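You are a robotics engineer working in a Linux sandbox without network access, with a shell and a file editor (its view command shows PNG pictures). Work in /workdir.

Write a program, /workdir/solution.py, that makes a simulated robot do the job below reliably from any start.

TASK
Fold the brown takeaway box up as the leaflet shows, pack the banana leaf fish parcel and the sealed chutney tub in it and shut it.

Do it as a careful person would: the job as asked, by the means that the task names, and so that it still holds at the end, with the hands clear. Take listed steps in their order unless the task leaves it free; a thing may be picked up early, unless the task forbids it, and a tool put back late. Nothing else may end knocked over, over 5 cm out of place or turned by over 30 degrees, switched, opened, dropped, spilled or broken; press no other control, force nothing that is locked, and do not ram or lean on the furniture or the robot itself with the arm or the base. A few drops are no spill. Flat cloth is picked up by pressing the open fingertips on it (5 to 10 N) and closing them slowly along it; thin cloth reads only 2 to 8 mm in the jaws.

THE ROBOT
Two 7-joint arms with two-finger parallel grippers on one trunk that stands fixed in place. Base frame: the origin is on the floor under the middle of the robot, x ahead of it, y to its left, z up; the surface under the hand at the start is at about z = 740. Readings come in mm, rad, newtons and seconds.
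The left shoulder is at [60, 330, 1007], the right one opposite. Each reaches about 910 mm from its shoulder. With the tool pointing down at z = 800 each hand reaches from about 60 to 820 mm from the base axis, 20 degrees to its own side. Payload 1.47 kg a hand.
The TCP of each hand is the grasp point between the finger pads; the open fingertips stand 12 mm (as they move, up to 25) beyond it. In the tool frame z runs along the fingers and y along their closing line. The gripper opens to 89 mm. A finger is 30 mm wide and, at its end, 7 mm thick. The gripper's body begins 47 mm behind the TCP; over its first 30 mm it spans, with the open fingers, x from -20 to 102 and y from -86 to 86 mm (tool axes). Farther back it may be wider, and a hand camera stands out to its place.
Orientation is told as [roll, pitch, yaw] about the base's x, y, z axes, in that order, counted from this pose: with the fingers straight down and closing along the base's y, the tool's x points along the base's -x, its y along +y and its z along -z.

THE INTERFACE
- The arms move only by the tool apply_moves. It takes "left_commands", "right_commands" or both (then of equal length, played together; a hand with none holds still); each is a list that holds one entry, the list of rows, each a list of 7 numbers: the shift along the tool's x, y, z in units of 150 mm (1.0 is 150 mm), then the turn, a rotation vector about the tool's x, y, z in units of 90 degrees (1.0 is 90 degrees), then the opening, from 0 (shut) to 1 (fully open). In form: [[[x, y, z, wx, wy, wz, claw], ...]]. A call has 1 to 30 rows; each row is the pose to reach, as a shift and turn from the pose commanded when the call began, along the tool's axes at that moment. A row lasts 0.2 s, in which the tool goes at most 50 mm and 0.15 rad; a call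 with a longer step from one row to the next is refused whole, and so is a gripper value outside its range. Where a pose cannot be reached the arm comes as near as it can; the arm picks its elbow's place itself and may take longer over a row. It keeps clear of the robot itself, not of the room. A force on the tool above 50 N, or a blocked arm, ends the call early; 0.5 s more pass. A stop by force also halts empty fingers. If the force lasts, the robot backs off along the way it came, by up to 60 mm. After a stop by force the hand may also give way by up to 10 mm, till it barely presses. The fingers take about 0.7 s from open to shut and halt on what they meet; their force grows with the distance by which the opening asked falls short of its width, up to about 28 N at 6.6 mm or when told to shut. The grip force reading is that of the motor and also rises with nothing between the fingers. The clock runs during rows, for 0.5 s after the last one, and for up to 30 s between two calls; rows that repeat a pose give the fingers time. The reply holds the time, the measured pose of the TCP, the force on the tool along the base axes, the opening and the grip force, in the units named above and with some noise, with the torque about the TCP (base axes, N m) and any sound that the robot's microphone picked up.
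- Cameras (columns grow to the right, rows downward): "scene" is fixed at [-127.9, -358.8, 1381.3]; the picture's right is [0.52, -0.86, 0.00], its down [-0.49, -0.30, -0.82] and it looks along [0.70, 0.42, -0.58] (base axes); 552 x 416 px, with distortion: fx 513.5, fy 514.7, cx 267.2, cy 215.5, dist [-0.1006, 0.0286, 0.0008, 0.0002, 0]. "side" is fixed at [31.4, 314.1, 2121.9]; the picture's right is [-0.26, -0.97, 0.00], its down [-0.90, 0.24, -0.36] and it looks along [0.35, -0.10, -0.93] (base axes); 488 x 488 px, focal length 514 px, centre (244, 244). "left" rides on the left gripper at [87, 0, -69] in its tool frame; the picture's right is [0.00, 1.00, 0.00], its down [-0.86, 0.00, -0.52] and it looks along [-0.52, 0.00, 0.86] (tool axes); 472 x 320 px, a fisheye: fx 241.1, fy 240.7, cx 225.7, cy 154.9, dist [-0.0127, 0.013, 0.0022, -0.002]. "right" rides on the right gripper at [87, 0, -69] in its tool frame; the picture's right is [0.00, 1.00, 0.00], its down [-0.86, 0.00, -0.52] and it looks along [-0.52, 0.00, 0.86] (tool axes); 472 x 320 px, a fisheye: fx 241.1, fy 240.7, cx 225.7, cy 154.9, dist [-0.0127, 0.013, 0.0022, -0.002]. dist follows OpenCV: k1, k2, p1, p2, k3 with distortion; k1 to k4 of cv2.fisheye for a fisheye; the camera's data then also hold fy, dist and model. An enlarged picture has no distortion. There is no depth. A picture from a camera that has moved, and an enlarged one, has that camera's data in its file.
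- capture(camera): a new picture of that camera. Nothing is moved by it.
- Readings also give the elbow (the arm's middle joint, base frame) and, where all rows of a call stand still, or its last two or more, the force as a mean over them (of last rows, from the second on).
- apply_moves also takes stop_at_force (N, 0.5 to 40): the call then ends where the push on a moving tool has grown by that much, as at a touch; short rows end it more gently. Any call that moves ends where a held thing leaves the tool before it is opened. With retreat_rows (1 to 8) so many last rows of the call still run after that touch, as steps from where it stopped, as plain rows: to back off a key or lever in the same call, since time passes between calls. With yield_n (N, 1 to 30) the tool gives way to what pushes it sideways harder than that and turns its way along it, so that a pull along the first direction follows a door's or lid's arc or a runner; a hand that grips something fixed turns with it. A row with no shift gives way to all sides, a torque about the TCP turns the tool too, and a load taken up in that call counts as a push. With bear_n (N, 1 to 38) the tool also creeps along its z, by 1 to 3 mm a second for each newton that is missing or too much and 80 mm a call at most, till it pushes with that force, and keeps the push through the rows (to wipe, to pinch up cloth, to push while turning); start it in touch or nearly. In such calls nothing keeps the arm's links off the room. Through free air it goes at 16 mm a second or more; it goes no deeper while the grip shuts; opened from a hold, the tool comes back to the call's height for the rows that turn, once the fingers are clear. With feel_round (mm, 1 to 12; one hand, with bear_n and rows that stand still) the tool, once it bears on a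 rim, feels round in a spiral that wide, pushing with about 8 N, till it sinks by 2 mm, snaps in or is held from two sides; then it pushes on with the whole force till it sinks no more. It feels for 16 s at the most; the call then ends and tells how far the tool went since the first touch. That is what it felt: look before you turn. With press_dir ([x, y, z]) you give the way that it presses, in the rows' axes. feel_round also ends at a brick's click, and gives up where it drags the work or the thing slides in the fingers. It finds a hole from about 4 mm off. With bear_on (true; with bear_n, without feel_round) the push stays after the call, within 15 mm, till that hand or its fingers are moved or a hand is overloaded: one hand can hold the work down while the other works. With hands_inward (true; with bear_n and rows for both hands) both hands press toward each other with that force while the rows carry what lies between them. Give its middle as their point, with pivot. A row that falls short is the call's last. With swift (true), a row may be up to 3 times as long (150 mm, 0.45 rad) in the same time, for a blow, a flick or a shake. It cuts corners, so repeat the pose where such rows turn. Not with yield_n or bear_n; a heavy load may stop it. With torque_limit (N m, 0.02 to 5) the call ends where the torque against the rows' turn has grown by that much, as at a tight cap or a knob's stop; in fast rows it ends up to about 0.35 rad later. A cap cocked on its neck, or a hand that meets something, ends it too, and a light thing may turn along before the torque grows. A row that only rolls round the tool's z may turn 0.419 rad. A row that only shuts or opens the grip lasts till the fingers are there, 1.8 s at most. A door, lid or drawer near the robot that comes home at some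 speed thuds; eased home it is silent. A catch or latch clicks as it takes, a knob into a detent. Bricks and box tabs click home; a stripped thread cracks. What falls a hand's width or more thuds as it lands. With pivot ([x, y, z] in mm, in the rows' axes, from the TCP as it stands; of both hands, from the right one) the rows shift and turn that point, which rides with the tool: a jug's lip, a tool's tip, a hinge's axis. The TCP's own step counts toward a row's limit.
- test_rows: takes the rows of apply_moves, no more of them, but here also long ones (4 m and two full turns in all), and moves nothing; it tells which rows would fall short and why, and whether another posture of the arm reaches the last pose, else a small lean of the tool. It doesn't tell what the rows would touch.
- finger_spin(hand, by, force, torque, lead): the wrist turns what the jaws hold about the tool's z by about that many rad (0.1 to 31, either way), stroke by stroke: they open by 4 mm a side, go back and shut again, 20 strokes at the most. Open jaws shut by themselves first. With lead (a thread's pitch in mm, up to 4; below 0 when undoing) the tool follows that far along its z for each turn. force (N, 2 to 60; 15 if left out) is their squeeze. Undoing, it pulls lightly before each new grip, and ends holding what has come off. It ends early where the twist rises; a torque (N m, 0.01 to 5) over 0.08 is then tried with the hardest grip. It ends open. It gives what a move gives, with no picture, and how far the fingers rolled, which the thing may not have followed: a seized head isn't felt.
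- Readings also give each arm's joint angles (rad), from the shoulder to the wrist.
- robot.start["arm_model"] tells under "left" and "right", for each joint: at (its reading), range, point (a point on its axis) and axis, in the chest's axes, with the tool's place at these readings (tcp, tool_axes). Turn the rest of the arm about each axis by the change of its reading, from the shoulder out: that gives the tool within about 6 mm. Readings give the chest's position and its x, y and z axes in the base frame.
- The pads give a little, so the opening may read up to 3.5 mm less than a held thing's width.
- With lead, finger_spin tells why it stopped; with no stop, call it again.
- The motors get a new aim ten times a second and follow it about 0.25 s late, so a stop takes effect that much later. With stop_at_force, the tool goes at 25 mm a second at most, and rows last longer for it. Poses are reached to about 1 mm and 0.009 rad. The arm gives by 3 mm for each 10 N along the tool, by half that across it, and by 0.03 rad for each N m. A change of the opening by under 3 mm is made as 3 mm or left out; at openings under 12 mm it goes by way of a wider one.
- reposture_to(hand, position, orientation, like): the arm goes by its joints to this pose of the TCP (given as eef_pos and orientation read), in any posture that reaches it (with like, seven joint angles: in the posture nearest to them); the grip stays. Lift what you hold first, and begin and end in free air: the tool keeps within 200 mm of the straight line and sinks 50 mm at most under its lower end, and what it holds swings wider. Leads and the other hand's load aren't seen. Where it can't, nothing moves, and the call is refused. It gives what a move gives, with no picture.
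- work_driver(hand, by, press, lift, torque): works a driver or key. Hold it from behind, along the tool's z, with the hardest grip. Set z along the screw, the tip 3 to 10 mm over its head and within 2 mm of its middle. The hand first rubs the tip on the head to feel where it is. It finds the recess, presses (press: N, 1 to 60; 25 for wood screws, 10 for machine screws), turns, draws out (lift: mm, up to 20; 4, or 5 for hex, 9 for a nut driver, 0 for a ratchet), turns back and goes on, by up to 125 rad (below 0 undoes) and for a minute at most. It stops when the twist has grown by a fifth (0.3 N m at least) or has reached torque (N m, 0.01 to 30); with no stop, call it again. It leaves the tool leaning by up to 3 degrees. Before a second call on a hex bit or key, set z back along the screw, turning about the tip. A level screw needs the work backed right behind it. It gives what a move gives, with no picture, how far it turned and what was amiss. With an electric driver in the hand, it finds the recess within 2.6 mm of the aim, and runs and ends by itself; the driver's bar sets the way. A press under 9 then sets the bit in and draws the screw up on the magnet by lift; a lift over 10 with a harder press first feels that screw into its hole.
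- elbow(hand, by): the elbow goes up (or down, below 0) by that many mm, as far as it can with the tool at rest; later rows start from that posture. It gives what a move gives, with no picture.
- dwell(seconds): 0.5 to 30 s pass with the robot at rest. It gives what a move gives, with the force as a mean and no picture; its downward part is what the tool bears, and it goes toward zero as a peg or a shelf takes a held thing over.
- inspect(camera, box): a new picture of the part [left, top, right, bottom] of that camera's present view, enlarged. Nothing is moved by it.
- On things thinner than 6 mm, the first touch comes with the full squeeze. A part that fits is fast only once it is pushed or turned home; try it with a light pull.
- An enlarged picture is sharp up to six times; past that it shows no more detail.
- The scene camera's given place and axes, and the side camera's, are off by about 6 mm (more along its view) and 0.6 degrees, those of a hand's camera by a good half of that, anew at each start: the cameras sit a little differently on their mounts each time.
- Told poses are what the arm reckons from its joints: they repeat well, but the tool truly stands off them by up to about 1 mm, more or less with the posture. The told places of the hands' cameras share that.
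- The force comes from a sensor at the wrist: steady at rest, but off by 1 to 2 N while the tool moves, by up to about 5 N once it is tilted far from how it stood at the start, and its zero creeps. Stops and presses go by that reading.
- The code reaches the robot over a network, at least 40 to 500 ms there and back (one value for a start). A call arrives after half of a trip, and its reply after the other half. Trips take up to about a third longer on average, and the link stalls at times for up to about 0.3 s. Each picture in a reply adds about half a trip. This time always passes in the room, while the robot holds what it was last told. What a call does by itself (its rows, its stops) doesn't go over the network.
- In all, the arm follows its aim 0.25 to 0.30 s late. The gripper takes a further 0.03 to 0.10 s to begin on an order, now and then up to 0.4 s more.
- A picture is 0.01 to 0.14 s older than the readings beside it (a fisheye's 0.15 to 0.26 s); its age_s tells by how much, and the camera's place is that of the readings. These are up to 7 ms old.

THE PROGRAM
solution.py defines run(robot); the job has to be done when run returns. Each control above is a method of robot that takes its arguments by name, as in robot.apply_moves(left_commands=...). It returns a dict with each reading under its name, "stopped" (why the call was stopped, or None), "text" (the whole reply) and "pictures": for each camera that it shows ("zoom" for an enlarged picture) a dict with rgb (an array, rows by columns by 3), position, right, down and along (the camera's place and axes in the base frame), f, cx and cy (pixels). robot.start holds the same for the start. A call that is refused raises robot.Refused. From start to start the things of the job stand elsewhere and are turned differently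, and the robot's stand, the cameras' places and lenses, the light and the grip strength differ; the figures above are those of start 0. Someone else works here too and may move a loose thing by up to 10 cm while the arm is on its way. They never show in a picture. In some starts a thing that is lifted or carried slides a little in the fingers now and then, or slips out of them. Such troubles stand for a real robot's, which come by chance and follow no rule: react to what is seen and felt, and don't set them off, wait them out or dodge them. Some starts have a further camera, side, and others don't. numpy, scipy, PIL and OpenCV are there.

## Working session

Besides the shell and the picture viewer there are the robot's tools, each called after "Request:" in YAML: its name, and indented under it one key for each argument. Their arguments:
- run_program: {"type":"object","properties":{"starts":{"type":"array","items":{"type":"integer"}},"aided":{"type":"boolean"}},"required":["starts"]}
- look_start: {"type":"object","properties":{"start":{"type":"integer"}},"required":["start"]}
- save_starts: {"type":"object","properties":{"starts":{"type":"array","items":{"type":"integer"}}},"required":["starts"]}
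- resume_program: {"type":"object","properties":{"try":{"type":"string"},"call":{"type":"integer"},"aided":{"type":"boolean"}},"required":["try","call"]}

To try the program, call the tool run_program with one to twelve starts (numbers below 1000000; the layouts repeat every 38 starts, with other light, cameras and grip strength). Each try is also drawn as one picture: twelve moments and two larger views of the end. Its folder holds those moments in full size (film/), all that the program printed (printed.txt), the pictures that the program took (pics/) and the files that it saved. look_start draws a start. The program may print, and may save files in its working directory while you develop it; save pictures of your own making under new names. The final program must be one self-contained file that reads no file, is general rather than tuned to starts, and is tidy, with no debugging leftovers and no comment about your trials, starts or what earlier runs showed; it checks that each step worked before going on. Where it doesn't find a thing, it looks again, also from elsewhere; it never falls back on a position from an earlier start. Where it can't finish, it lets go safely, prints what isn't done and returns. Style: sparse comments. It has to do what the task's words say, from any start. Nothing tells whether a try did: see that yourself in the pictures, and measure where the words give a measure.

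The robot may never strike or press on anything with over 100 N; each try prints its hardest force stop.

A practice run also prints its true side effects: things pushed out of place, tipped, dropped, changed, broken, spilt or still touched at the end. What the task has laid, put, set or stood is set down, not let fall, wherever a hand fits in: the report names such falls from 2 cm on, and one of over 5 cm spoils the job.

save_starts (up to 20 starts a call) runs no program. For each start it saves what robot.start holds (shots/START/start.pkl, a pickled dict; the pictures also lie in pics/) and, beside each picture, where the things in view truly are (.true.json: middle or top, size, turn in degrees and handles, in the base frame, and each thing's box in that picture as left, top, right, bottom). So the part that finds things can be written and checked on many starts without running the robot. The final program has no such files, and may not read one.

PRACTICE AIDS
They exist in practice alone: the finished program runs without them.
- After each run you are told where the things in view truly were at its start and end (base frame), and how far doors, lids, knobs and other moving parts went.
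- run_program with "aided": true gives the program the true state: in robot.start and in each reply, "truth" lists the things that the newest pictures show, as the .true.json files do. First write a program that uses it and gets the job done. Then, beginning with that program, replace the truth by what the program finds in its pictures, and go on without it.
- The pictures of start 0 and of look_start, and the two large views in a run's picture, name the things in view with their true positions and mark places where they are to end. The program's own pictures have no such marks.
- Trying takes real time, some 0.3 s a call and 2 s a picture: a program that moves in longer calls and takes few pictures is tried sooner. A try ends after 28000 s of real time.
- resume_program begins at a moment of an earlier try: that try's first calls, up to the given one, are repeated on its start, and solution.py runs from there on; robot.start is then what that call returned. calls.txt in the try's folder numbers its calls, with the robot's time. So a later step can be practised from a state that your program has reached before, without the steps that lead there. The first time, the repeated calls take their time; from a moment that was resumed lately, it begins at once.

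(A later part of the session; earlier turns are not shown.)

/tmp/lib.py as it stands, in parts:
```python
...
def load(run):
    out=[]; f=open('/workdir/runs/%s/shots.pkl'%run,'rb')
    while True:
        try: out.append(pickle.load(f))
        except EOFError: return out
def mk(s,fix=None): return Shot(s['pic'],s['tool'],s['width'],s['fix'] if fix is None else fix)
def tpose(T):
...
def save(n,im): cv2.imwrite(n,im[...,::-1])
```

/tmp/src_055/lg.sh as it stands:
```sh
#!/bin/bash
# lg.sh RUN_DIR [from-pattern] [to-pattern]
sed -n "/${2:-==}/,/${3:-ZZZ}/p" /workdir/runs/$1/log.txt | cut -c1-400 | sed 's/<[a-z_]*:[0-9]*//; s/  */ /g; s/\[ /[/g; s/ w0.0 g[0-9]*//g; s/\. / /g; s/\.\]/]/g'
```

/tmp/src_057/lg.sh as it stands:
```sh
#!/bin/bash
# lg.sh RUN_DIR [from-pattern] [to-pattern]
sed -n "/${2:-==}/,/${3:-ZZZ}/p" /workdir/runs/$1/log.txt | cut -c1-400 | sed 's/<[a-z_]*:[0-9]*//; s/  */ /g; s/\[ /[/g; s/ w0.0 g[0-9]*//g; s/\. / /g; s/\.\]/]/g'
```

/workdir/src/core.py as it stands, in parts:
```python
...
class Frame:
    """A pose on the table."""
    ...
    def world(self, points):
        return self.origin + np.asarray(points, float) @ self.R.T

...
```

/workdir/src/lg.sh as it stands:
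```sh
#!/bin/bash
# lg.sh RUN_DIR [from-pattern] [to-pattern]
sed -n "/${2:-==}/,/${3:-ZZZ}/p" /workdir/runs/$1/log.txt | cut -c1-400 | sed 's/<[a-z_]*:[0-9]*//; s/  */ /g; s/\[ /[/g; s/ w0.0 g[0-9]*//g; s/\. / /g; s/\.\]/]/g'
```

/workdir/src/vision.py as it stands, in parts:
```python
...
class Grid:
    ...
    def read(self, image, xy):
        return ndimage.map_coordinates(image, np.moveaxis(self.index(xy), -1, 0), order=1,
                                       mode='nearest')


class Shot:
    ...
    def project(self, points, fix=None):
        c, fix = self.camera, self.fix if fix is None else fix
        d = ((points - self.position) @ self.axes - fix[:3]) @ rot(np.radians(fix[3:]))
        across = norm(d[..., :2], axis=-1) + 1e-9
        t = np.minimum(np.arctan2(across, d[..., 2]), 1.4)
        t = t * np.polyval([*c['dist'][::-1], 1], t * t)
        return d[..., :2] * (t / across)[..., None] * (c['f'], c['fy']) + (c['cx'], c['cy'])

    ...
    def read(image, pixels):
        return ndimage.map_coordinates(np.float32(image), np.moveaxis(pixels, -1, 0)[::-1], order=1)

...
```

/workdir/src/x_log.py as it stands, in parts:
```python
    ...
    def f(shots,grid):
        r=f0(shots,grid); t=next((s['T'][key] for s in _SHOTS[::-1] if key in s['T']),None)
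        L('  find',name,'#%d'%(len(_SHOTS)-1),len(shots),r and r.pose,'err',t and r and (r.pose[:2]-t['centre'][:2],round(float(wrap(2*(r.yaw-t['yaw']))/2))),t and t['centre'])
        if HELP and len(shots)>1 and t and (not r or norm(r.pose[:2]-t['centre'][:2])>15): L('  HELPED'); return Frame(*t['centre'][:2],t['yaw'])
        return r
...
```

Request:
run_program:
  starts: [60,39,78,41,80,43,82,45,46]
  aided: true

```text
start 60: the program ran to its end; ended at 829 s after 311 calls; force stops 0; side effects: none; picture: runs/059_start60/film.png
truly, at the start (base frame, mm): brown takeaway box middle [522.0, 165.0, 741.0], turned -87.0 degrees; banana leaf fish parcel middle [359.0, -66.0, 758.0], turned 22.0 degrees; brown takeaway box inside top [524.0, 165.0, 743.0], turned -87.0 degrees; sealed chutney tub middle [395.0, -155.0, 760.0], turned 22.0 degrees; brown takeaway box left side middle [516.0, 289.0, 741.0], turned to 0.0 degrees (shut 90.0, open 0.0); brown takeaway box left front ear middle [403.0, 283.0, 741.0], turned to -0.0 degrees (shut 90.0, open 0.0); small steel tray middle [372.0, -100.0, 746.0], turned 22.0 degrees; brown takeaway box left back ear middle [627.0, 295.0, 741.0], turned to 0.0 degrees (shut 90.0, open 0.0); brown takeaway box front wall middle [411.0, 159.0, 741.0], turned to -0.0 degrees (shut 90.0, open 0.0); brown takeaway box wall top middle [382.0, 157.0, 741.0], turned to -0.0 degrees (shut 90.0, open 0.0); brown takeaway box inner wall middle [354.0, 156.0, 741.0], turned to -0.0 degrees (shut 90.0, open 0.0); brown takeaway box right front ear middle [417.0, 35.0, 741.0], turned to -0.0 degrees (shut 90.0, open 0.0); brown takeaway box back wall middle [634.0, 171.0, 741.0], turned to -0.0 degrees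 (shut 90.0, open 0.0); brown takeaway box right side middle [529.0, 41.0, 741.0], turned to 0.0 degrees (shut 90.0, open 0.0); brown takeaway box left lid wing middle [737.0, 290.0, 741.0], turned to 0.0 degrees (shut 90.0, open 0.0); brown takeaway box right back ear middle [640.0, 47.0, 741.0], turned to 0.0 degrees (shut 90.0, open 0.0)
truly, at the end (base frame, mm): brown takeaway box middle [392.0, 141.0, 741.0], turned -74.0 degrees; banana leaf fish parcel middle [388.0, 178.0, 757.0], turned 106.0 degrees; brown takeaway box inside top [393.0, 142.0, 743.0], turned -74.0 degrees; sealed chutney tub middle [409.0, 100.0, 759.0], turned 25.0 degrees; brown takeaway box left lid wing middle [369.0, 233.0, 772.0], turned to 90.5 degrees (shut 90.0, open 0.0); brown takeaway box left side middle [364.0, 237.0, 767.0], turned to 89.4 degrees (shut 90.0, open 0.0); brown takeaway box left front ear middle [292.0, 185.0, 767.0], turned to 89.6 degrees (shut 90.0, open 0.0); brown takeaway box left back ear middle [452.0, 233.0, 767.0], turned to 89.4 degrees (shut 90.0, open 0.0); brown takeaway box lid middle [399.0, 143.0, 792.0], turned to 92.3 degrees (shut 90.0, open 0.0); brown takeaway box wall top middle [312.0, 118.0, 792.0], turned to 85.1 degrees (shut 90.0, open 0.0); brown takeaway box lid flap middle [319.0, 120.0, 772.0], turned to 87.4 degrees (shut 90.0, open 0.0); brown takeaway box inner wall middle [315.0, 119.0, 768.0], turned to 94.0 degrees (shut 90.0, open 0.0); brown takeaway box front wall middle [308.0, 117.0, 767.0], turned to 89.4 degrees (shut 90.0, open 0.0); brown takeaway box back wall middle [476.0, 166.0, 767.0], turned to 87.4 degrees (shut 90.0, open 0.0)
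truly, parts that move: brown takeaway box left side turns from 90 (shut) to 0 (open) degrees: 0 at the start, 0 to 146 on the way, 89.4 at the end; brown takeaway box left front ear turns from 90 (shut) to 0 (open) degrees: -0 at the start, -27.3 to 145 on the way, 89.6 at the end; brown takeaway box left back ear turns from 90 (shut) to 0 (open) degrees: 0 at the start, -27.3 to 143.8 on the way, 89.4 at the end; brown takeaway box front wall turns from 90 (shut) to 0 (open) degrees: -0 at the start, -0 to 90.8 on the way, 89.4 at the end; brown takeaway box wall top turns from 90 (shut) to 0 (open) degrees: -0 at the start, -0 to 98.3 on the way, 85.1 at the end; brown takeaway box inner wall turns from 90 (shut) to 0 (open) degrees: -0 at the start, -0 to 110.4 on the way, 94 at the end; brown takeaway box right front ear turns from 90 (shut) to 0 (open) degrees: -0 at the start, -27.1 to 144.3 on the way, 89.6 at the end; brown takeaway box back wall turns from 90 (shut) to 0 (open) degrees: -0 at the start, -0.9 to 90.5 on the way, 87.4 at the end

start 39: the program ran to its end; ended at 942 s after 301 calls; force stops 0; side effects: none; picture: runs/059_start39/film.png
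truly, at the start (base frame, mm): brown takeaway box middle [475.0, 178.0, 741.0], turned -89.0 degrees; banana leaf fish parcel middle [357.0, -147.0, 758.0], turned 82.0 degrees; brown takeaway box inside top [477.0, 178.0, 743.0], turned -89.0 degrees; sealed chutney tub middle [452.0, -161.0, 760.0], turned 82.0 degrees; small steel tray middle [392.0, -152.0, 746.0], turned 82.0 degrees; brown takeaway box front wall middle [363.0, 175.0, 741.0], turned to -0.0 degrees (shut 90.0, open 0.0); brown takeaway box wall top middle [335.0, 175.0, 741.0], turned to -0.0 degrees (shut 90.0, open 0.0); brown takeaway box right side middle [478.0, 53.0, 741.0], turned to 0.0 degrees (shut 90.0, open 0.0); brown takeaway box right front ear middle [365.0, 51.0, 741.0], turned to -0.0 degrees (shut 90.0, open 0.0); brown takeaway box inner wall middle [307.0, 174.0, 741.0], turned to -0.0 degrees (shut 90.0, open 0.0); brown takeaway box left front ear middle [360.0, 299.0, 741.0], turned to -0.0 degrees (shut 90.0, open 0.0); brown takeaway box left side middle [472.0, 302.0, 741.0], turned to 0.0 degrees (shut 90.0, open 0.0); brown takeaway box back wall middle [587.0, 180.0, 741.0], turned to -0.0 degrees (shut 90.0, open 0.0); brown takeaway box right back ear middle [589.0, 56.0, 741.0], turned to 0.0 degrees (shut 90.0, open 0.0); brown takeaway box left back ear middle [584.0, 304.0, 741.0], turned to 0.0 degrees (shut 90.0, open 0.0); yellow napkin middle [611.0, -409.0, 746.0], its own corners [[537.0, -408.0, 741.0], [434.0, -504.0, 742.0], [621.0, -347.0, 742.0], [805.0, -343.0, 749.0]], 54% lying open
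truly, at the end (base frame, mm): brown takeaway box middle [403.0, 61.0, 741.0], turned -82.0 degrees; banana leaf fish parcel middle [403.0, 99.0, 757.0], turned 99.0 degrees; brown takeaway box inside top [405.0, 62.0, 743.0], turned -82.0 degrees; sealed chutney tub middle [415.0, 16.0, 759.0], turned 82.0 degrees; brown takeaway box left lid wing middle [393.0, 155.0, 772.0], turned to 90.3 degrees (shut 90.0, open 0.0); brown takeaway box left side middle [389.0, 160.0, 767.0], turned to 89.3 degrees (shut 90.0, open 0.0); brown takeaway box left front ear middle [311.0, 119.0, 767.0], turned to 89.6 degrees (shut 90.0, open 0.0); small steel tray middle [392.0, -152.0, 746.0], turned 82.0 degrees; brown takeaway box left back ear middle [476.0, 144.0, 767.0], turned to 89.4 degrees (shut 90.0, open 0.0); brown takeaway box wall top middle [321.0, 49.0, 792.0], turned to 87.5 degrees (shut 90.0, open 0.0)
truly, parts that move: brown takeaway box front wall turns from 90 (shut) to 0 (open) degrees: -0 at the start, -0 to 90.6 on the way, 89.4 at the end; brown takeaway box wall top turns from 90 (shut) to 0 (open) degrees: -0 at the start, -0 to 98.5 on the way, 87.5 at the end; brown takeaway box right side turns from 90 (shut) to 0 (open) degrees: 0 at the start, 0 to 146 on the way, 89.2 at the end; brown takeaway box right front ear turns from 90 (shut) to 0 (open) degrees: -0 at the start, -27.3 to 143.5 on the way, 89.6 at the end; brown takeaway box inner wall turns from 90 (shut) to 0 (open) degrees: -0 at the start, -0 to 109.6 on the way, 91.7 at the end; brown takeaway box left front ear turns from 90 (shut) to 0 (open) degrees: -0 at the start, -27.9 to 145.4 on the way, 89.6 at the end; brown takeaway box left side turns from 90 (shut) to 0 (open) degrees: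 0 at the start, 0 to 146.7 on the way, 89.3 at the end; brown takeaway box back wall turns from 90 (shut) to 0 (open) degrees: -0 at the start, -0.2 to 90.5 on the way, 87.4 at the end

start 78: the program ran to its end; ended at 830 s after 309 calls; force stops 0; side effects: none; picture: runs/059_start78/film.png
truly, at the start (base frame, mm): brown takeaway box middle [463.0, 3.0, 741.0], turned -123.0 degrees; banana leaf fish parcel middle [494.0, -282.0, 758.0], turned 58.0 degrees; brown takeaway box inside top [465.0, 2.0, 743.0], turned -123.0 degrees; sealed chutney tub middle [576.0, -332.0, 760.0], turned 58.0 degrees; brown takeaway box left front ear middle [436.0, 168.0, 741.0], turned to -0.0 degrees (shut 90.0, open 0.0); brown takeaway box left side middle [531.0, 107.0, 741.0], turned to 0.0 degrees (shut 90.0, open 0.0); brown takeaway box front wall middle [369.0, 63.0, 741.0], turned to -0.0 degrees (shut 90.0, open 0.0); small steel tray middle [525.0, -301.0, 746.0], turned 58.0 degrees; brown takeaway box wall top middle [345.0, 79.0, 741.0], turned to -0.0 degrees (shut 90.0, open 0.0); brown takeaway box inner wall middle [322.0, 94.0, 741.0], turned to -0.0 degrees (shut 90.0, open 0.0); brown takeaway box left back ear middle [624.0, 47.0, 741.0], turned to 0.0 degrees (shut 90.0, open 0.0); brown takeaway box back wall middle [557.0, -58.0, 741.0], turned to -0.0 degrees (shut 90.0, open 0.0); brown takeaway box right front ear middle [302.0, -41.0, 741.0], turned to -0.0 degrees (shut 90.0, open 0.0); brown takeaway box right side middle [396.0, -102.0, 741.0], turned to 0.0 degrees (shut 90.0, open 0.0); brown takeaway box right lid wing middle [588.0, -213.0, 741.0], turned to 0.0 degrees (shut 90.0, open 0.0); brown takeaway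 box right back ear middle [490.0, -162.0, 741.0], turned to 0.0 degrees (shut 90.0, open 0.0)
truly, at the end (base frame, mm): brown takeaway box middle [403.0, 60.0, 741.0], turned -82.0 degrees; banana leaf fish parcel middle [407.0, 96.0, 757.0], turned 97.0 degrees; brown takeaway box inside top [405.0, 61.0, 743.0], turned -82.0 degrees; sealed chutney tub middle [415.0, 12.0, 759.0], turned 58.0 degrees; brown takeaway box left lid wing middle [394.0, 155.0, 772.0], turned to 89.9 degrees (shut 90.0, open 0.0); brown takeaway box left side middle [390.0, 159.0, 767.0], turned to 89.5 degrees (shut 90.0, open 0.0); brown takeaway box left front ear middle [311.0, 118.0, 767.0], turned to 89.6 degrees (shut 90.0, open 0.0); small steel tray middle [525.0, -301.0, 746.0], turned 58.0 degrees; brown takeaway box left back ear middle [476.0, 142.0, 767.0], turned to 89.4 degrees (shut 90.0, open 0.0); brown takeaway box wall top middle [321.0, 49.0, 792.0], turned to 86.0 degrees (shut 90.0, open 0.0)
truly, parts that move: brown takeaway box left front ear turns from 90 (shut) to 0 (open) degrees: -0 at the start, -24.2 to 144.1 on the way, 89.6 at the end; brown takeaway box left side turns from 90 (shut) to 0 (open) degrees: 0 at the start, 0 to 144.9 on the way, 89.5 at the end; brown takeaway box front wall turns from 90 (shut) to 0 (open) degrees: -0 at the start, -0 to 90.7 on the way, 89.4 at the end; brown takeaway box wall top turns from 90 (shut) to 0 (open) degrees: -0 at the start, -0 to 98.4 on the way, 86 at the end; brown takeaway box inner wall turns from 90 (shut) to 0 (open) degrees: -0 at the start, -0 to 109.2 on the way, 93.1 at the end; brown takeaway box left back ear turns from 90 (shut) to 0 (open) degrees: 0 at the start, -24.2 to 142.7 on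 the way, 89.4 at the end; brown takeaway box back wall turns from 90 (shut) to 0 (open) degrees: -0 at the start, -0.3 to 90.5 on the way, 87.5 at the end; brown takeaway box right front ear turns from 90 (shut) to 0 (open) degrees: -0 at the start, -27.9 to 146 on the way, 89.6 at the end

start 41: the program ran to its end; ended at 924 s after 327 calls; force stops 1, the hardest at 50 N; side effects: none; picture: runs/059_start41/film.png
truly, at the start (base frame, mm): brown takeaway box middle [420.0, 37.0, 741.0], turned -82.0 degrees; banana leaf fish parcel middle [495.0, -230.0, 758.0], turned 73.0 degrees; brown takeaway box inside top [421.0, 37.0, 743.0], turned -82.0 degrees; sealed chutney tub middle [587.0, -258.0, 760.0], turned 73.0 degrees; brown takeaway box back wall middle [530.0, 53.0, 741.0], turned to -0.0 degrees (shut 90.0, open 0.0); small steel tray middle [529.0, -241.0, 746.0], turned 73.0 degrees; brown takeaway box left side middle [402.0, 160.0, 741.0], turned to 0.0 degrees (shut 90.0, open 0.0); brown takeaway box left back ear middle [512.0, 176.0, 741.0], turned to 0.0 degrees (shut 90.0, open 0.0); brown takeaway box front wall middle [309.0, 21.0, 741.0], turned to -0.0 degrees (shut 90.0, open 0.0); brown takeaway box right side middle [438.0, -86.0, 741.0], turned to 0.0 degrees (shut 90.0, open 0.0); brown takeaway box right back ear middle [548.0, -70.0, 741.0], turned to 0.0 degrees (shut 90.0, open 0.0); brown takeaway box left front ear middle [290.0, 143.0, 741.0], turned to -0.0 degrees (shut 90.0, open 0.0); brown takeaway box lid middle [636.0, 69.0, 741.0], turned to 0.0 degrees (shut 90.0, open 0.0); brown takeaway box wall top middle [281.0, 17.0, 741.0], turned to -0.0 degrees (shut 90.0, open 0.0); brown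 takeaway box left lid wing middle [622.0, 182.0, 741.0], turned to 0.0 degrees (shut 90.0, open 0.0); brown takeaway box inner wall middle [254.0, 12.0, 741.0], turned to -0.0 degrees (shut 90.0, open 0.0)
truly, at the end (base frame, mm): brown takeaway box middle [402.0, 60.0, 741.0], turned -82.0 degrees; banana leaf fish parcel middle [403.0, 98.0, 757.0], turned 98.0 degrees; brown takeaway box inside top [404.0, 60.0, 743.0], turned -82.0 degrees; sealed chutney tub middle [411.0, 19.0, 759.0], turned 73.0 degrees; brown takeaway box left side middle [388.0, 158.0, 767.0], turned to 89.7 degrees (shut 90.0, open 0.0); brown takeaway box left lid wing middle [393.0, 154.0, 772.0], turned to 89.9 degrees (shut 90.0, open 0.0); brown takeaway box left front ear middle [310.0, 117.0, 767.0], turned to 89.6 degrees (shut 90.0, open 0.0); brown takeaway box left back ear middle [475.0, 141.0, 767.0], turned to 89.4 degrees (shut 90.0, open 0.0); small steel tray middle [529.0, -241.0, 746.0], turned 73.0 degrees; brown takeaway box wall top middle [319.0, 48.0, 792.0], turned to 87.0 degrees (shut 90.0, open 0.0)
truly, parts that move: brown takeaway box back wall turns from 90 (shut) to 0 (open) degrees: -0 at the start, -0.8 to 90.5 on the way, 87.5 at the end; brown takeaway box left side turns from 90 (shut) to 0 (open) degrees: 0 at the start, 0 to 151 on the way, 89.7 at the end; brown takeaway box left back ear turns from 90 (shut) to 0 (open) degrees: 0 at the start, -45.6 to 146.5 on the way, 89.4 at the end; brown takeaway box front wall turns from 90 (shut) to 0 (open) degrees: -0 at the start, -0 to 90.6 on the way, 89.4 at the end; brown takeaway box right side turns from 90 (shut) to 0 (open) degrees: 0 at the start, 0 to 146.5 on the way, 89.7 at the end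; brown takeaway box right back ear turns from 90 (shut) to 0 (open) degrees: 0 at the start, -27.9 to 145 on the way, 89.4 at the end; brown takeaway box left front ear turns from 90 (shut) to 0 (open) degrees: -0 at the start, -45.7 to 149 on the way, 89.6 at the end; brown takeaway box lid turns from 90 (shut) to 0 (open) degrees: 0 at the start, -6.7 to 92.8 on the way, 92.8 at the end
first side: stopped in row 17 (left hand): the force on the tool passed its limit at 50 N (the readings are from after the stop); the commanded pose is now the measured one

start 80: the program ran to its end; ended at 854 s after 311 calls; force stops 0; side effects: none; picture: runs/059_start80/film.png
truly, at the start (base frame, mm): brown takeaway box middle [430.0, 62.0, 741.0], turned -98.0 degrees; banana leaf fish parcel middle [394.0, -151.0, 758.0], turned -10.0 degrees; brown takeaway box inside top [432.0, 61.0, 743.0], turned -98.0 degrees; sealed chutney tub middle [377.0, -246.0, 760.0], turned -10.0 degrees; brown takeaway box left side middle [447.0, 184.0, 741.0], turned to 0.0 degrees (shut 90.0, open 0.0); brown takeaway box left front ear middle [336.0, 200.0, 741.0], turned to -0.0 degrees (shut 90.0, open 0.0); brown takeaway box left back ear middle [558.0, 169.0, 741.0], turned to 0.0 degrees (shut 90.0, open 0.0); small steel tray middle [388.0, -187.0, 746.0], turned -10.0 degrees; brown takeaway box front wall middle [319.0, 77.0, 741.0], turned to -0.0 degrees (shut 90.0, open 0.0); brown takeaway box back wall middle [541.0, 46.0, 741.0], turned to -0.0 degrees (shut 90.0, open 0.0); brown takeaway box wall top middle [291.0, 81.0, 741.0], turned to -0.0 degrees (shut 90.0, open 0.0); brown takeaway box inner wall middle [264.0, 85.0, 741.0],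 turned to -0.0 degrees (shut 90.0, open 0.0); brown takeaway box right side middle [413.0, -61.0, 741.0], turned to 0.0 degrees (shut 90.0, open 0.0); brown takeaway box left lid wing middle [665.0, 143.0, 741.0], turned to 0.0 degrees (shut 90.0, open 0.0); brown takeaway box right back ear middle [523.0, -77.0, 741.0], turned to 0.0 degrees (shut 90.0, open 0.0); brown takeaway box right front ear middle [301.0, -46.0, 741.0], turned to -0.0 degrees (shut 90.0, open 0.0)
truly, at the end (base frame, mm): brown takeaway box middle [404.0, 62.0, 741.0], turned -82.0 degrees; banana leaf fish parcel middle [404.0, 96.0, 757.0], turned 98.0 degrees; brown takeaway box inside top [405.0, 62.0, 743.0], turned -82.0 degrees; sealed chutney tub middle [416.0, 16.0, 759.0], turned -10.0 degrees; brown takeaway box left lid wing middle [395.0, 156.0, 772.0], turned to 90.5 degrees (shut 90.0, open 0.0); brown takeaway box left side middle [390.0, 160.0, 767.0], turned to 89.2 degrees (shut 90.0, open 0.0); small steel tray middle [388.0, -187.0, 746.0], turned -10.0 degrees; brown takeaway box left back ear middle [477.0, 144.0, 767.0], turned to 89.4 degrees (shut 90.0, open 0.0); brown takeaway box wall top middle [321.0, 51.0, 792.0], turned to 85.8 degrees (shut 90.0, open 0.0)
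truly, parts that move: brown takeaway box left side turns from 90 (shut) to 0 (open) degrees: 0 at the start, 0 to 146.7 on the way, 89.2 at the end; brown takeaway box left front ear turns from 90 (shut) to 0 (open) degrees: -0 at the start, -27.9 to 145.3 on the way, 89.6 at the end; brown takeaway box left back ear turns from 90 (shut) to 0 (open) degrees: 0 at the start, -27.9 to 141.7 on the way, 89.4 at the end; brown takeaway box front wall turns from 90 (shut) to 0 (open) degrees: -0 at the start, -0 to 90.7 on the way, 89.4 at the end; brown takeaway box back wall turns from 90 (shut) to 0 (open) degrees: -0 at the start, -0.3 to 90.5 on the way, 87.4 at the end; brown takeaway box wall top turns from 90 (shut) to 0 (open) degrees: -0 at the start, -0 to 98.5 on the way, 85.8 at the end; brown takeaway box inner wall turns from 90 (shut) to 0 (open) degrees: -0 at the start, -0 to 109.9 on the way, 93.4 at the end; brown takeaway box right side turns from 90 (shut) to 0 (open) degrees: 0 at the start, 0 to 145.9 on the way, 89.2 at the end

start 43: the program ran to its end; ended at 827 s after 309 calls; force stops 0; side effects: none; picture: runs/059_start43/film.png
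truly, at the start (base frame, mm): brown takeaway box middle [488.0, 107.0, 741.0], turned -96.0 degrees; banana leaf fish parcel middle [517.0, -146.0, 758.0], turned 40.0 degrees; brown takeaway box inside top [489.0, 107.0, 743.0], turned -96.0 degrees; sealed chutney tub middle [579.0, -220.0, 760.0], turned 40.0 degrees; brown takeaway box front wall middle [377.0, 119.0, 741.0], turned to -0.0 degrees (shut 90.0, open 0.0); brown takeaway box wall top middle [348.0, 122.0, 741.0], turned to -0.0 degrees (shut 90.0, open 0.0); brown takeaway box inner wall middle [321.0, 125.0, 741.0], turned to -0.0 degrees (shut 90.0, open 0.0); brown takeaway box right front ear middle [363.0, -4.0, 741.0], turned to -0.0 degrees (shut 90.0, open 0.0); small steel tray middle [540.0, -174.0, 746.0], turned 40.0 degrees; brown takeaway box left front ear middle [389.0, 242.0, 741.0], turned to -0.0 degrees (shut 90.0, open 0.0); brown takeaway box right side middle [475.0, -16.0, 741.0], turned to 0.0 degrees (shut 90.0, open 0.0); brown takeaway box left side middle [501.0, 231.0, 741.0], turned to 0.0 degrees (shut 90.0, open 0.0); brown takeaway box back wall middle [599.0, 96.0, 741.0], turned to -0.0 degrees (shut 90.0, open 0.0); brown takeaway box right back ear middle [586.0, -27.0, 741.0], turned to 0.0 degrees (shut 90.0, open 0.0); brown takeaway box left back ear middle [611.0, 219.0, 741.0], turned to 0.0 degrees (shut 90.0, open 0.0)
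truly, at the end (base frame, mm): brown takeaway box middle [402.0, 61.0, 741.0], turned -82.0 degrees; banana leaf fish parcel middle [404.0, 100.0, 757.0], turned 98.0 degrees; brown takeaway box inside top [403.0, 62.0, 743.0], turned -82.0 degrees; sealed chutney tub middle [413.0, 12.0, 759.0], turned 38.0 degrees; brown takeaway box left lid wing middle [392.0, 156.0, 772.0], turned to 89.9 degrees (shut 90.0, open 0.0); brown takeaway box left side middle [388.0, 160.0, 767.0], turned to 89.3 degrees (shut 90.0, open 0.0); brown takeaway box left front ear middle [309.0, 119.0, 767.0], turned to 89.6 degrees (shut 90.0, open 0.0); brown takeaway box left back ear middle [474.0, 144.0, 767.0], turned to 89.4 degrees (shut 90.0, open 0.0); brown takeaway box wall top middle [319.0, 50.0, 792.0], turned to 86.2 degrees (shut 90.0, open 0.0)
truly, parts that move: brown takeaway box front wall turns from 90 (shut) to 0 (open) degrees: -0 at the start, -0 to 90.7 on the way, 89.4 at the end; brown takeaway box wall top turns from 90 (shut) to 0 (open) degrees: -0 at the start, -0 to 98.4 on the way, 86.2 at the end; brown takeaway box inner wall turns from 90 (shut) to 0 (open) degrees: -0 at the start, -0 to 108.3 on the way, 92.9 at the end; brown takeaway box right front ear turns from 90 (shut) to 0 (open) degrees: -0 at the start, -27.7 to 144.7 on the way, 89.6 at the end; brown takeaway box left front ear turns from 90 (shut) to 0 (open) degrees: -0 at the start, -27.9 to 145.4 on the way, 89.6 at the end; brown takeaway box right side turns from 90 (shut) to 0 (open) degrees: 0 at the start, 0 to 146.1 on the way, 89.2 at the end; brown takeaway box left side turns from 90 (shut) to 0 (open) degrees: 0 at the start, 0 to 146.5 on the way, 89.3 at the end; brown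 takeaway box back wall turns from 90 (shut) to 0 (open) degrees: -0 at the start, -0.2 to 90.5 on the way, 87.5 at the end

start 82: the program ran to its end; ended at 886 s after 316 calls; force stops 0; side effects: none; picture: runs/059_start82/film.png
truly, at the start (base frame, mm): brown takeaway box middle [490.0, 29.0, 741.0], turned 14.0 degrees; banana leaf fish parcel middle [453.0, -285.0, 758.0], turned -37.0 degrees; brown takeaway box inside top [490.0, 30.0, 743.0], turned 14.0 degrees; sealed chutney tub middle [396.0, -362.0, 760.0], turned -37.0 degrees; brown takeaway box back wall middle [462.0, 137.0, 741.0], turned to -0.0 degrees (shut 90.0, open 0.0); brown takeaway box right side middle [611.0, 60.0, 741.0], turned to 0.0 degrees (shut 90.0, open 0.0); brown takeaway box right back ear middle [583.0, 167.0, 741.0], turned to 0.0 degrees (shut 90.0, open 0.0); brown takeaway box left side middle [370.0, -2.0, 741.0], turned to 0.0 degrees (shut 90.0, open 0.0); brown takeaway box left back ear middle [343.0, 106.0, 741.0], turned to 0.0 degrees (shut 90.0, open 0.0); brown takeaway box front wall middle [518.0, -80.0, 741.0], turned to -0.0 degrees (shut 90.0, open 0.0); brown takeaway box lid middle [436.0, 240.0, 741.0], turned to 0.0 degrees (shut 90.0, open 0.0); brown takeaway box right front ear middle [638.0, -49.0, 741.0], turned to -0.0 degrees (shut 90.0, open 0.0); brown takeaway box wall top middle [525.0, -107.0, 741.0], turned to -0.0 degrees (shut 90.0, open 0.0); brown takeaway box right lid wing middle [545.0, 272.0, 741.0], turned to 0.0 degrees (shut 90.0, open 0.0); brown takeaway box inner wall middle [532.0, -134.0, 741.0], turned to -0.0 degrees (shut 90.0, open 0.0); brown takeaway box left front ear middle [398.0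, -111.0, 741.0], turned to -0.0 degrees (shut 90.0, open 0.0)
truly, at the end (base frame, mm): brown takeaway box middle [403.0, 61.0, 741.0], turned -82.0 degrees; banana leaf fish parcel middle [400.0, 97.0, 757.0], turned 98.0 degrees; brown takeaway box inside top [405.0, 62.0, 743.0], turned -82.0 degrees; sealed chutney tub middle [414.0, 18.0, 759.0], turned -37.0 degrees; small steel tray middle [432.0, -314.0, 746.0], turned -37.0 degrees; brown takeaway box left side middle [389.0, 160.0, 767.0], turned to 89.3 degrees (shut 90.0, open 0.0); brown takeaway box left lid wing middle [393.0, 155.0, 772.0], turned to 90.0 degrees (shut 90.0, open 0.0); brown takeaway box left front ear middle [310.0, 119.0, 767.0], turned to 89.6 degrees (shut 90.0, open 0.0); brown takeaway box left back ear middle [475.0, 144.0, 767.0], turned to 89.5 degrees (shut 90.0, open 0.0); brown takeaway box wall top middle [320.0, 49.0, 792.0], turned to 86.8 degrees (shut 90.0, open 0.0)
truly, parts that move: brown takeaway box back wall turns from 90 (shut) to 0 (open) degrees: -0 at the start, -0.4 to 90.5 on the way, 87.5 at the end; brown takeaway box right side turns from 90 (shut) to 0 (open) degrees: 0 at the start, 0 to 144.8 on the way, 89.3 at the end; brown takeaway box right back ear turns from 90 (shut) to 0 (open) degrees: 0 at the start, -23.9 to 144.5 on the way, 89.4 at the end; brown takeaway box left side turns from 90 (shut) to 0 (open) degrees: 0 at the start, 0 to 145.3 on the way, 89.3 at the end; brown takeaway box left back ear turns from 90 (shut) to 0 (open) degrees: 0 at the start, -25.3 to 143.7 on the way, 89.5 at the end; brown takeaway box front wall turns from 90 (shut) to 0 (open) degrees: -0 at the start, -0 to 90.8 on the way, 89.4 at the end;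 brown takeaway box lid turns from 90 (shut) to 0 (open) degrees: 0 at the start, -7.5 to 92.7 on the way, 92.7 at the end; brown takeaway box right front ear turns from 90 (shut) to 0 (open) degrees: -0 at the start, -24 to 150.6 on the way, 89.6 at the end

start 45: the program ran to its end; ended at 222 s after 89 calls; force stops 0; side effects: none; picture: runs/059_start45/film.png
truly, at the start (base frame, mm): brown takeaway box middle [446.0, 189.0, 741.0], turned -92.0 degrees; banana leaf fish parcel middle [540.0, -58.0, 758.0], turned -11.0 degrees; brown takeaway box inside top [448.0, 188.0, 743.0], turned -92.0 degrees; sealed chutney tub middle [523.0, -153.0, 760.0], turned -11.0 degrees; brown takeaway box front wall middle [334.0, 192.0, 741.0], turned to -0.0 degrees (shut 90.0, open 0.0); brown takeaway box left side middle [450.0, 313.0, 741.0], turned to 0.0 degrees (shut 90.0, open 0.0); brown takeaway box wall top middle [306.0, 193.0, 741.0], turned to -0.0 degrees (shut 90.0, open 0.0); brown takeaway box left front ear middle [337.0, 316.0, 741.0], turned to -0.0 degrees (shut 90.0, open 0.0); brown takeaway box inner wall middle [278.0, 193.0, 741.0], turned to -0.0 degrees (shut 90.0, open 0.0); small steel tray middle [534.0, -94.0, 746.0], turned -11.0 degrees; brown takeaway box right front ear middle [330.0, 68.0, 741.0], turned to -0.0 degrees (shut 90.0, open 0.0); brown takeaway box right side middle [442.0, 64.0, 741.0], turned to 0.0 degrees (shut 90.0, open 0.0); brown takeaway box back wall middle [558.0, 185.0, 741.0], turned to -0.0 degrees (shut 90.0, open 0.0); brown takeaway box left back ear middle [561.0, 309.0, 741.0], turned to 0.0 degrees (shut 90.0, open 0.0); brown takeaway box right back ear middle [554.0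, 61.0, 741.0], turned to 0.0 degrees (shut 90.0, open 0.0); brown takeaway box lid middle [664.0, 182.0, 741.0], turned to 0.0 degrees (shut 90.0, open 0.0)
truly, at the end (base frame, mm): brown takeaway box middle [447.0, 187.0, 741.0], turned -92.0 degrees; banana leaf fish parcel middle [540.0, -58.0, 758.0], turned -11.0 degrees; brown takeaway box inside top [448.0, 187.0, 743.0], turned -92.0 degrees; sealed chutney tub middle [523.0, -153.0, 760.0], turned -11.0 degrees; brown takeaway box right back ear middle [554.0, 78.0, 766.0], turned to -13.0 degrees (shut 90.0, open 0.0); brown takeaway box right side middle [444.0, 87.0, 767.0], turned to 87.4 degrees (shut 90.0, open 0.0); brown takeaway box back wall middle [558.0, 184.0, 742.0], turned to 0.1 degrees (shut 90.0, open 0.0); brown takeaway box left back ear middle [560.0, 290.0, 766.0], turned to -12.4 degrees (shut 90.0, open 0.0); brown takeaway box left side middle [450.0, 288.0, 767.0], turned to 86.6 degrees (shut 90.0, open 0.0); brown takeaway box lid middle [665.0, 181.0, 742.0], turned to -0.1 degrees (shut 90.0, open 0.0); brown takeaway box right lid wing middle [665.0, 67.0, 742.0], turned to 0.0 degrees (shut 90.0, open 0.0); brown takeaway box right front ear middle [332.0, 84.0, 766.0], turned to -12.9 degrees (shut 90.0, open 0.0); brown takeaway box front wall middle [335.0, 190.0, 742.0], turned to 0.0 degrees (shut 90.0, open 0.0); brown takeaway box left lid wing middle [671.0, 295.0, 742.0], turned to 0.0 degrees (shut 90.0, open 0.0); brown takeaway box left front ear middle [338.0, 297.0, 766.0], turned to -12.4 degrees (shut 90.0, open 0.0); brown takeaway box wall top middle [307.0, 191.0, 742.0], turned to -0.0 degrees (shut 90.0, open 0.0)
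truly, parts that move: brown takeaway box front wall turns from 90 (shut) to 0 (open) degrees: -0 at the start, -0 to -0 on the way, 0 at the end; brown takeaway box left side turns from 90 (shut) to 0 (open) degrees: 0 at the start, 0 to 146.6 on the way, 86.6 at the end; brown takeaway box wall top turns from 90 (shut) to 0 (open) degrees: -0 at the start, -0 to -0 on the way, -0 at the end; brown takeaway box left front ear turns from 90 (shut) to 0 (open) degrees: -0 at the start, -27.9 to -0 on the way, -12.4 at the end; brown takeaway box inner wall turns from 90 (shut) to 0 (open) degrees: -0 at the start, -0 to -0 on the way, -0 at the end; brown takeaway box right front ear turns from 90 (shut) to 0 (open) degrees: -0 at the start, -27.9 to -0 on the way, -12.9 at the end; brown takeaway box right side turns from 90 (shut) to 0 (open) degrees: 0 at the start, 0 to 146.6 on the way, 87.4 at the end; brown takeaway box back wall turns from 90 (shut) to 0 (open) degrees: -0 at the start, -0 to 0.2 on the way, 0.1 at the end
second side: the fold has not stayed
second side: the fold has not stayed
second side: the fold has not stayed

start 46: the program ran to its end; ended at 246 s after 98 calls; force stops 0; side effects: none; picture: runs/059_start46/film.png
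truly, at the start (base frame, mm): brown takeaway box middle [470.0, 100.0, 741.0], turned -83.0 degrees; banana leaf fish parcel middle [434.0, -153.0, 758.0], turned 65.0 degrees; brown takeaway box inside top [472.0, 100.0, 743.0], turned -83.0 degrees; sealed chutney tub middle [521.0, -193.0, 760.0], turned 65.0 degrees; brown takeaway box left side middle [456.0, 224.0, 741.0], turned to 0.0 degrees (shut 90.0, open 0.0); brown takeaway box front wall middle [359.0, 87.0, 741.0], turned to -0.0 degrees (shut 90.0, open 0.0); brown takeaway box wall top middle [331.0, 84.0, 741.0], turned to -0.0 degrees (shut 90.0, open 0.0); brown takeaway box left front ear middle [344.0, 210.0, 741.0], turned to -0.0 degrees (shut 90.0, open 0.0); brown takeaway box back wall middle [581.0, 113.0, 741.0], turned to -0.0 degrees (shut 90.0, open 0.0); brown takeaway box inner wall middle [303.0, 81.0, 741.0], turned to -0.0 degrees (shut 90.0, open 0.0); brown takeaway box left back ear middle [566.0, 236.0, 741.0], turned to 0.0 degrees (shut 90.0, open 0.0); small steel tray middle [466.0, -168.0, 746.0], turned 65.0 degrees; brown takeaway box right side middle [485.0, -23.0, 741.0], turned to 0.0 degrees (shut 90.0, open 0.0); brown takeaway box right front ear middle [373.0, -36.0, 741.0], turned to -0.0 degrees (shut 90.0, open 0.0); brown takeaway box right back ear middle [595.0, -10.0, 741.0], turned to 0.0 degrees (shut 90.0, open 0.0); brown takeaway box lid middle [687.0, 126.0, 741.0], turned to 0.0 degrees (shut 90.0, open 0.0)
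truly, at the end (base frame, mm): brown takeaway box middle [471.0, 118.0, 741.0], turned -89.0 degrees; banana leaf fish parcel middle [434.0, -153.0, 758.0], turned 65.0 degrees; brown takeaway box inside top [472.0, 118.0, 743.0], turned -89.0 degrees; sealed chutney tub middle [521.0, -193.0, 760.0], turned 65.0 degrees; brown takeaway box right back ear middle [582.0, 12.0, 766.0], turned to -16.0 degrees (shut 90.0, open 0.0); brown takeaway box right side middle [472.0, 19.0, 767.0], turned to 88.4 degrees (shut 90.0, open 0.0); brown takeaway box back wall middle [582.0, 119.0, 742.0], turned to 0.1 degrees (shut 90.0, open 0.0); brown takeaway box left back ear middle [580.0, 226.0, 766.0], turned to -12.0 degrees (shut 90.0, open 0.0); brown takeaway box left side middle [470.0, 219.0, 767.0], turned to 86.2 degrees (shut 90.0, open 0.0); brown takeaway box lid middle [689.0, 120.0, 742.0], turned to -0.1 degrees (shut 90.0, open 0.0); brown takeaway box right lid wing middle [693.0, 7.0, 742.0], turned to 0.1 degrees (shut 90.0, open 0.0); brown takeaway box right front ear middle [360.0, 9.0, 766.0], turned to -16.0 degrees (shut 90.0, open 0.0); brown takeaway box front wall middle [359.0, 117.0, 742.0], turned to 0.0 degrees (shut 90.0, open 0.0); brown takeaway box left lid wing middle [691.0, 234.0, 742.0], turned to 0.0 degrees (shut 90.0, open 0.0); brown takeaway box left front ear middle [358.0, 224.0, 766.0], turned to -12.0 degrees (shut 90.0, open 0.0); brown takeaway box wall top middle [330.0, 117.0, 742.0], turned to -0.0 degrees (shut 90.0, open 0.0)
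truly, parts that move: brown takeaway box left side turns from 90 (shut) to 0 (open) degrees: 0 at the start, 0 to 146 on the way, 86.2 at the end; brown takeaway box front wall turns from 90 (shut) to 0 (open) degrees: -0 at the start, -0 to -0 on the way, 0 at the end; brown takeaway box wall top turns from 90 (shut) to 0 (open) degrees: -0 at the start, -0 to -0 on the way, -0 at the end; brown takeaway box left front ear turns from 90 (shut) to 0 (open) degrees: -0 at the start, -27.5 to -0 on the way, -12 at the end; brown takeaway box back wall turns from 90 (shut) to 0 (open) degrees: -0 at the start, -0 to 0.2 on the way, 0.1 at the end; brown takeaway box inner wall turns from 90 (shut) to 0 (open) degrees: -0 at the start, -0 to -0 on the way, -0 at the end; brown takeaway box left back ear turns from 90 (shut) to 0 (open) degrees: 0 at the start, -27.5 to 0.1 on the way, -12 at the end; brown takeaway box right side turns from 90 (shut) to 0 (open) degrees: 0 at the start, 0 to 148 on the way, 88.4 at the end
second side: the fold has not stayed
second side: the fold has not stayed
second side: the fold has not stayed
```

```bash
cd /workdir; src/lg.sh 059_start41 '== first side' '== second' | grep -v look | cut -c1-220; cat > /tmp/v.py <<'EOF'
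exec(open('/tmp/lib.py').read())
ims=[]
for run in ('059_start45','059_start46'):
    S=load(run); s=S[-1]; sh=mk(s); f=Frame(*tpose(s['T'])); im=cv2.resize(s['pic']['rgb'],None,fx=1.5,fy=1.5)
    for sg in (-1,1):
        P=np.outer(range(-10,11,4),(0,1,0))+(sg*143,0,0); px=sh.project(f.world(P))
        print(run,sg,sh.read(sh.clear,px),np.round(sh.read(sh.warmth,px),2).tolist(),np.round(sh.read(sh.light,px),2).tolist())
        for p in px: cv2.circle(im,tuple(np.int32(p*1.5)),1,(0,0,255),-1)
    px=sh.project(f.world([(0,0,0),(0,200,0),(60,-40,0)])); print('card',sh.read(sh.warmth,px)*100,sh.read(sh.light,px)*100)
    ims.append(im)
save('/tmp/a.png',np.hstack(ims))
EOF
python3 /tmp/v.py
```

```text
== first side t=0.0
 1 get_ready:753 
 6 posture left el -1(0.1,-2.6) 147(-1.0,-2.6) -> el -3(0.0,1.3) 147(-1.0,-2.6)
 8 get_ready:753 
 13 posture right el -3(0.0,1.3) 142(-0.9,-2.6) -> el -3(0.0,1.3) 1(0.0,1.2)
 23 survey:769 el 84(-0.7,-2.5) 0(0.0,1.2)
 28 survey:769 el -35(-0.6,-3.1) 0(0.0,1.2)
 32 survey:769 el -15(-0.5,-2.4) 0(0.0,1.2)
 39 survey:769 el -23(-0.8,0.5) 0(0.0,1.2)
 44 survey:769 el 9(-0.8,2.1) 0(0.0,1.2)
 fit #4 [419 37.2 -81.9] sup 178 moved [7 -0.8 -1.9] err [-1 0.2 -0.5] [1.3 -0.9 -8.8 -0.5 0.1 0.2]
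 52 fold_panel:900 L[-170.5 -1.6 68.9] F[-0.1 0 -0.2] R[61.2 1.3 70.5] F[0.1 -0.2 -0.2] el 60(-1.0,2.3) 62(0.8,2.4)
 55 hold:810 R[60.9 2.2 3.1] F[-0.1 0.7 2.3] 
 57 hold:815 R[61 2.2 2.6] F[5.4 -0.7 35.4] 
 60 touch_down:802 L[-170.6 -1.9 0.1] F[-1.8 -4.4 12.3] R[60.9 2 2.6] F[5.3 -0.3 34.9] 
 62 bend:883 L[-163.2 -1.7 -0 ] F[-19.9 -2.9 12.1] R[60.9 2 2.6] F[5.6 -0.4 35.2] 
 !! ['stopped in row 17 (left hand): the force on the tool passed its limit at 50 N (the readings are from after the stop); the commanded pose is now the measured one']
 66 bend:886 L[-143.1 -1.5 38 ] F[-2.5 1.2 -1.4] R[63.3 2.4 4.2] F[2.5 -1.3 5.4] 
 FAILED stopped in row 17 (left hand): the force on the tool passed its limit at 50 N (the readings are from after the stop); the commanded pose is now the measured one
 68 back_off:1210 L[-141.6 -0.8 109.4] F[-0 -0.2 -0.4] R[62.3 2.5 3.1] F[1.3 -1.1 3.9] 
 70 unhold:822 R[63 3 11.3] F[0.1 0.4 -0.5] 
 72 back_off:1210 R[62.3 3.4 82 ] F[0.3 0.3 -0.5] 
 fit #5 [422.2 34.3 -81.7] sup 47 moved [3.2 -2.9 0.1] err [1.2 0.3 0.2] LS=26 RS=1 
 87 fold_panel:900 L[-169.5 0.8 71 ] F[0 0 -0.1] R[62.8 1.3 70.3] F[0.2 0.2 0 ] el 75(-1.1,2.4) 64(0.8,2.4)
 90 hold:810 R[62 0.9 3.1] F[0.6 -0.4 2.7] 
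 92 hold:815 R[62 0.8 2.6] F[5.9 -2.1 35.1] 
 94 touch_down:802 L[-169.1 0.1 0.2] F[0.3 -1.6 4.2] R[61.9 0.8 2.6] F[5.6 -1.7 34.9] 
 97 bend:883 L[-158.3 -0.4 2.3] F[-12.8 -2.5 5.6] R[61.9 0.8 2.6] F[5.8 -1.8 34.9] 
 102 bend:886 L[-165.2 0 12 ] F[0.3 0.1 0.1] R[62 0.9 2.6] F[5.5 -1.6 34.6] 
 106 bend:891 L[-72.9 0.1 28.6] F[-9.9 -3.1 11.8] R[61.9 1 2.6] F[5.4 -1.1 34.4] 
 115 wait L[-71.5 0.1 26.6] F[-5.5 -1.1 4.8] R[61.9 1.1 2.6] F[5.5 -1.3 34.6]
 117 bend:894 L[-114 1.9 50.6] F[-0.5 -8.7 22.3] R[61.9 1.1 2.6] F[5.1 -0.5 33.8] 
 118 bend:895 L[-119.3 0.3 104.3] F[0.4 0.1 -0.1] R[61.9 1 2.6] F[5.7 -1.4 34.8] 
 119 unhold:822 R[61.8 1.5 10.9] F[-0.2 0.2 -0.5] 
 fit #6 [422.3 34.5 -81.8] sup 47 moved [0.1 0.2 -0.1] err [1.3 0.5 0.1] LBE=-22 LFE=-22 LS=85 RS=1 
== second side t=126.9
059_start45 -1 [1. 1. 1. 1. 1. 1.] [0.029999999329447746, 0.019999999552965164, 0.009999999776482582, 0.009999999776482582, 0.019999999552965164, 0.019999999552965164] [-0.14000000059604645, -0.12999999523162842, -0.11999999731779099, -0.11999999731779099, -0.12999999523162842, -0.14000000059604645]
059_start45 1 [1. 1. 1. 1. 1. 1.] [0.2199999988079071, 0.2199999988079071, 0.2199999988079071, 0.2199999988079071, 0.2199999988079071, 0.2199999988079071] [-0.25, -0.23999999463558197, -0.23000000417232513, -0.2199999988079071, -0.2199999988079071, -0.20999999344348907]
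card [46.1 32.9 39.8] [-92.4 -19.1 -83.5]
059_start46 -1 [1. 1. 1. 1. 1. 1.] [-0.10000000149011612, -0.09000000357627869, -0.09000000357627869, -0.07999999821186066, -0.07999999821186066, -0.10000000149011612] [0.029999999329447746, 0.029999999329447746, 0.019999999552965164, 0.029999999329447746, 0.029999999329447746, 0.029999999329447746]
059_start46 1 [1. 1. 1. 1. 1. 1.] [0.30000001192092896, 0.2800000011920929, 0.2800000011920929, 0.28999999165534973, 0.28999999165534973, 0.30000001192092896] [-0.6100000143051147, -0.6299999952316284, -0.6600000262260437, -0.6700000166893005, -0.6800000071525574, -0.699999988079071]
card [51.7 32.7 43.6] [-47.3 -14.3 -21.5]
```

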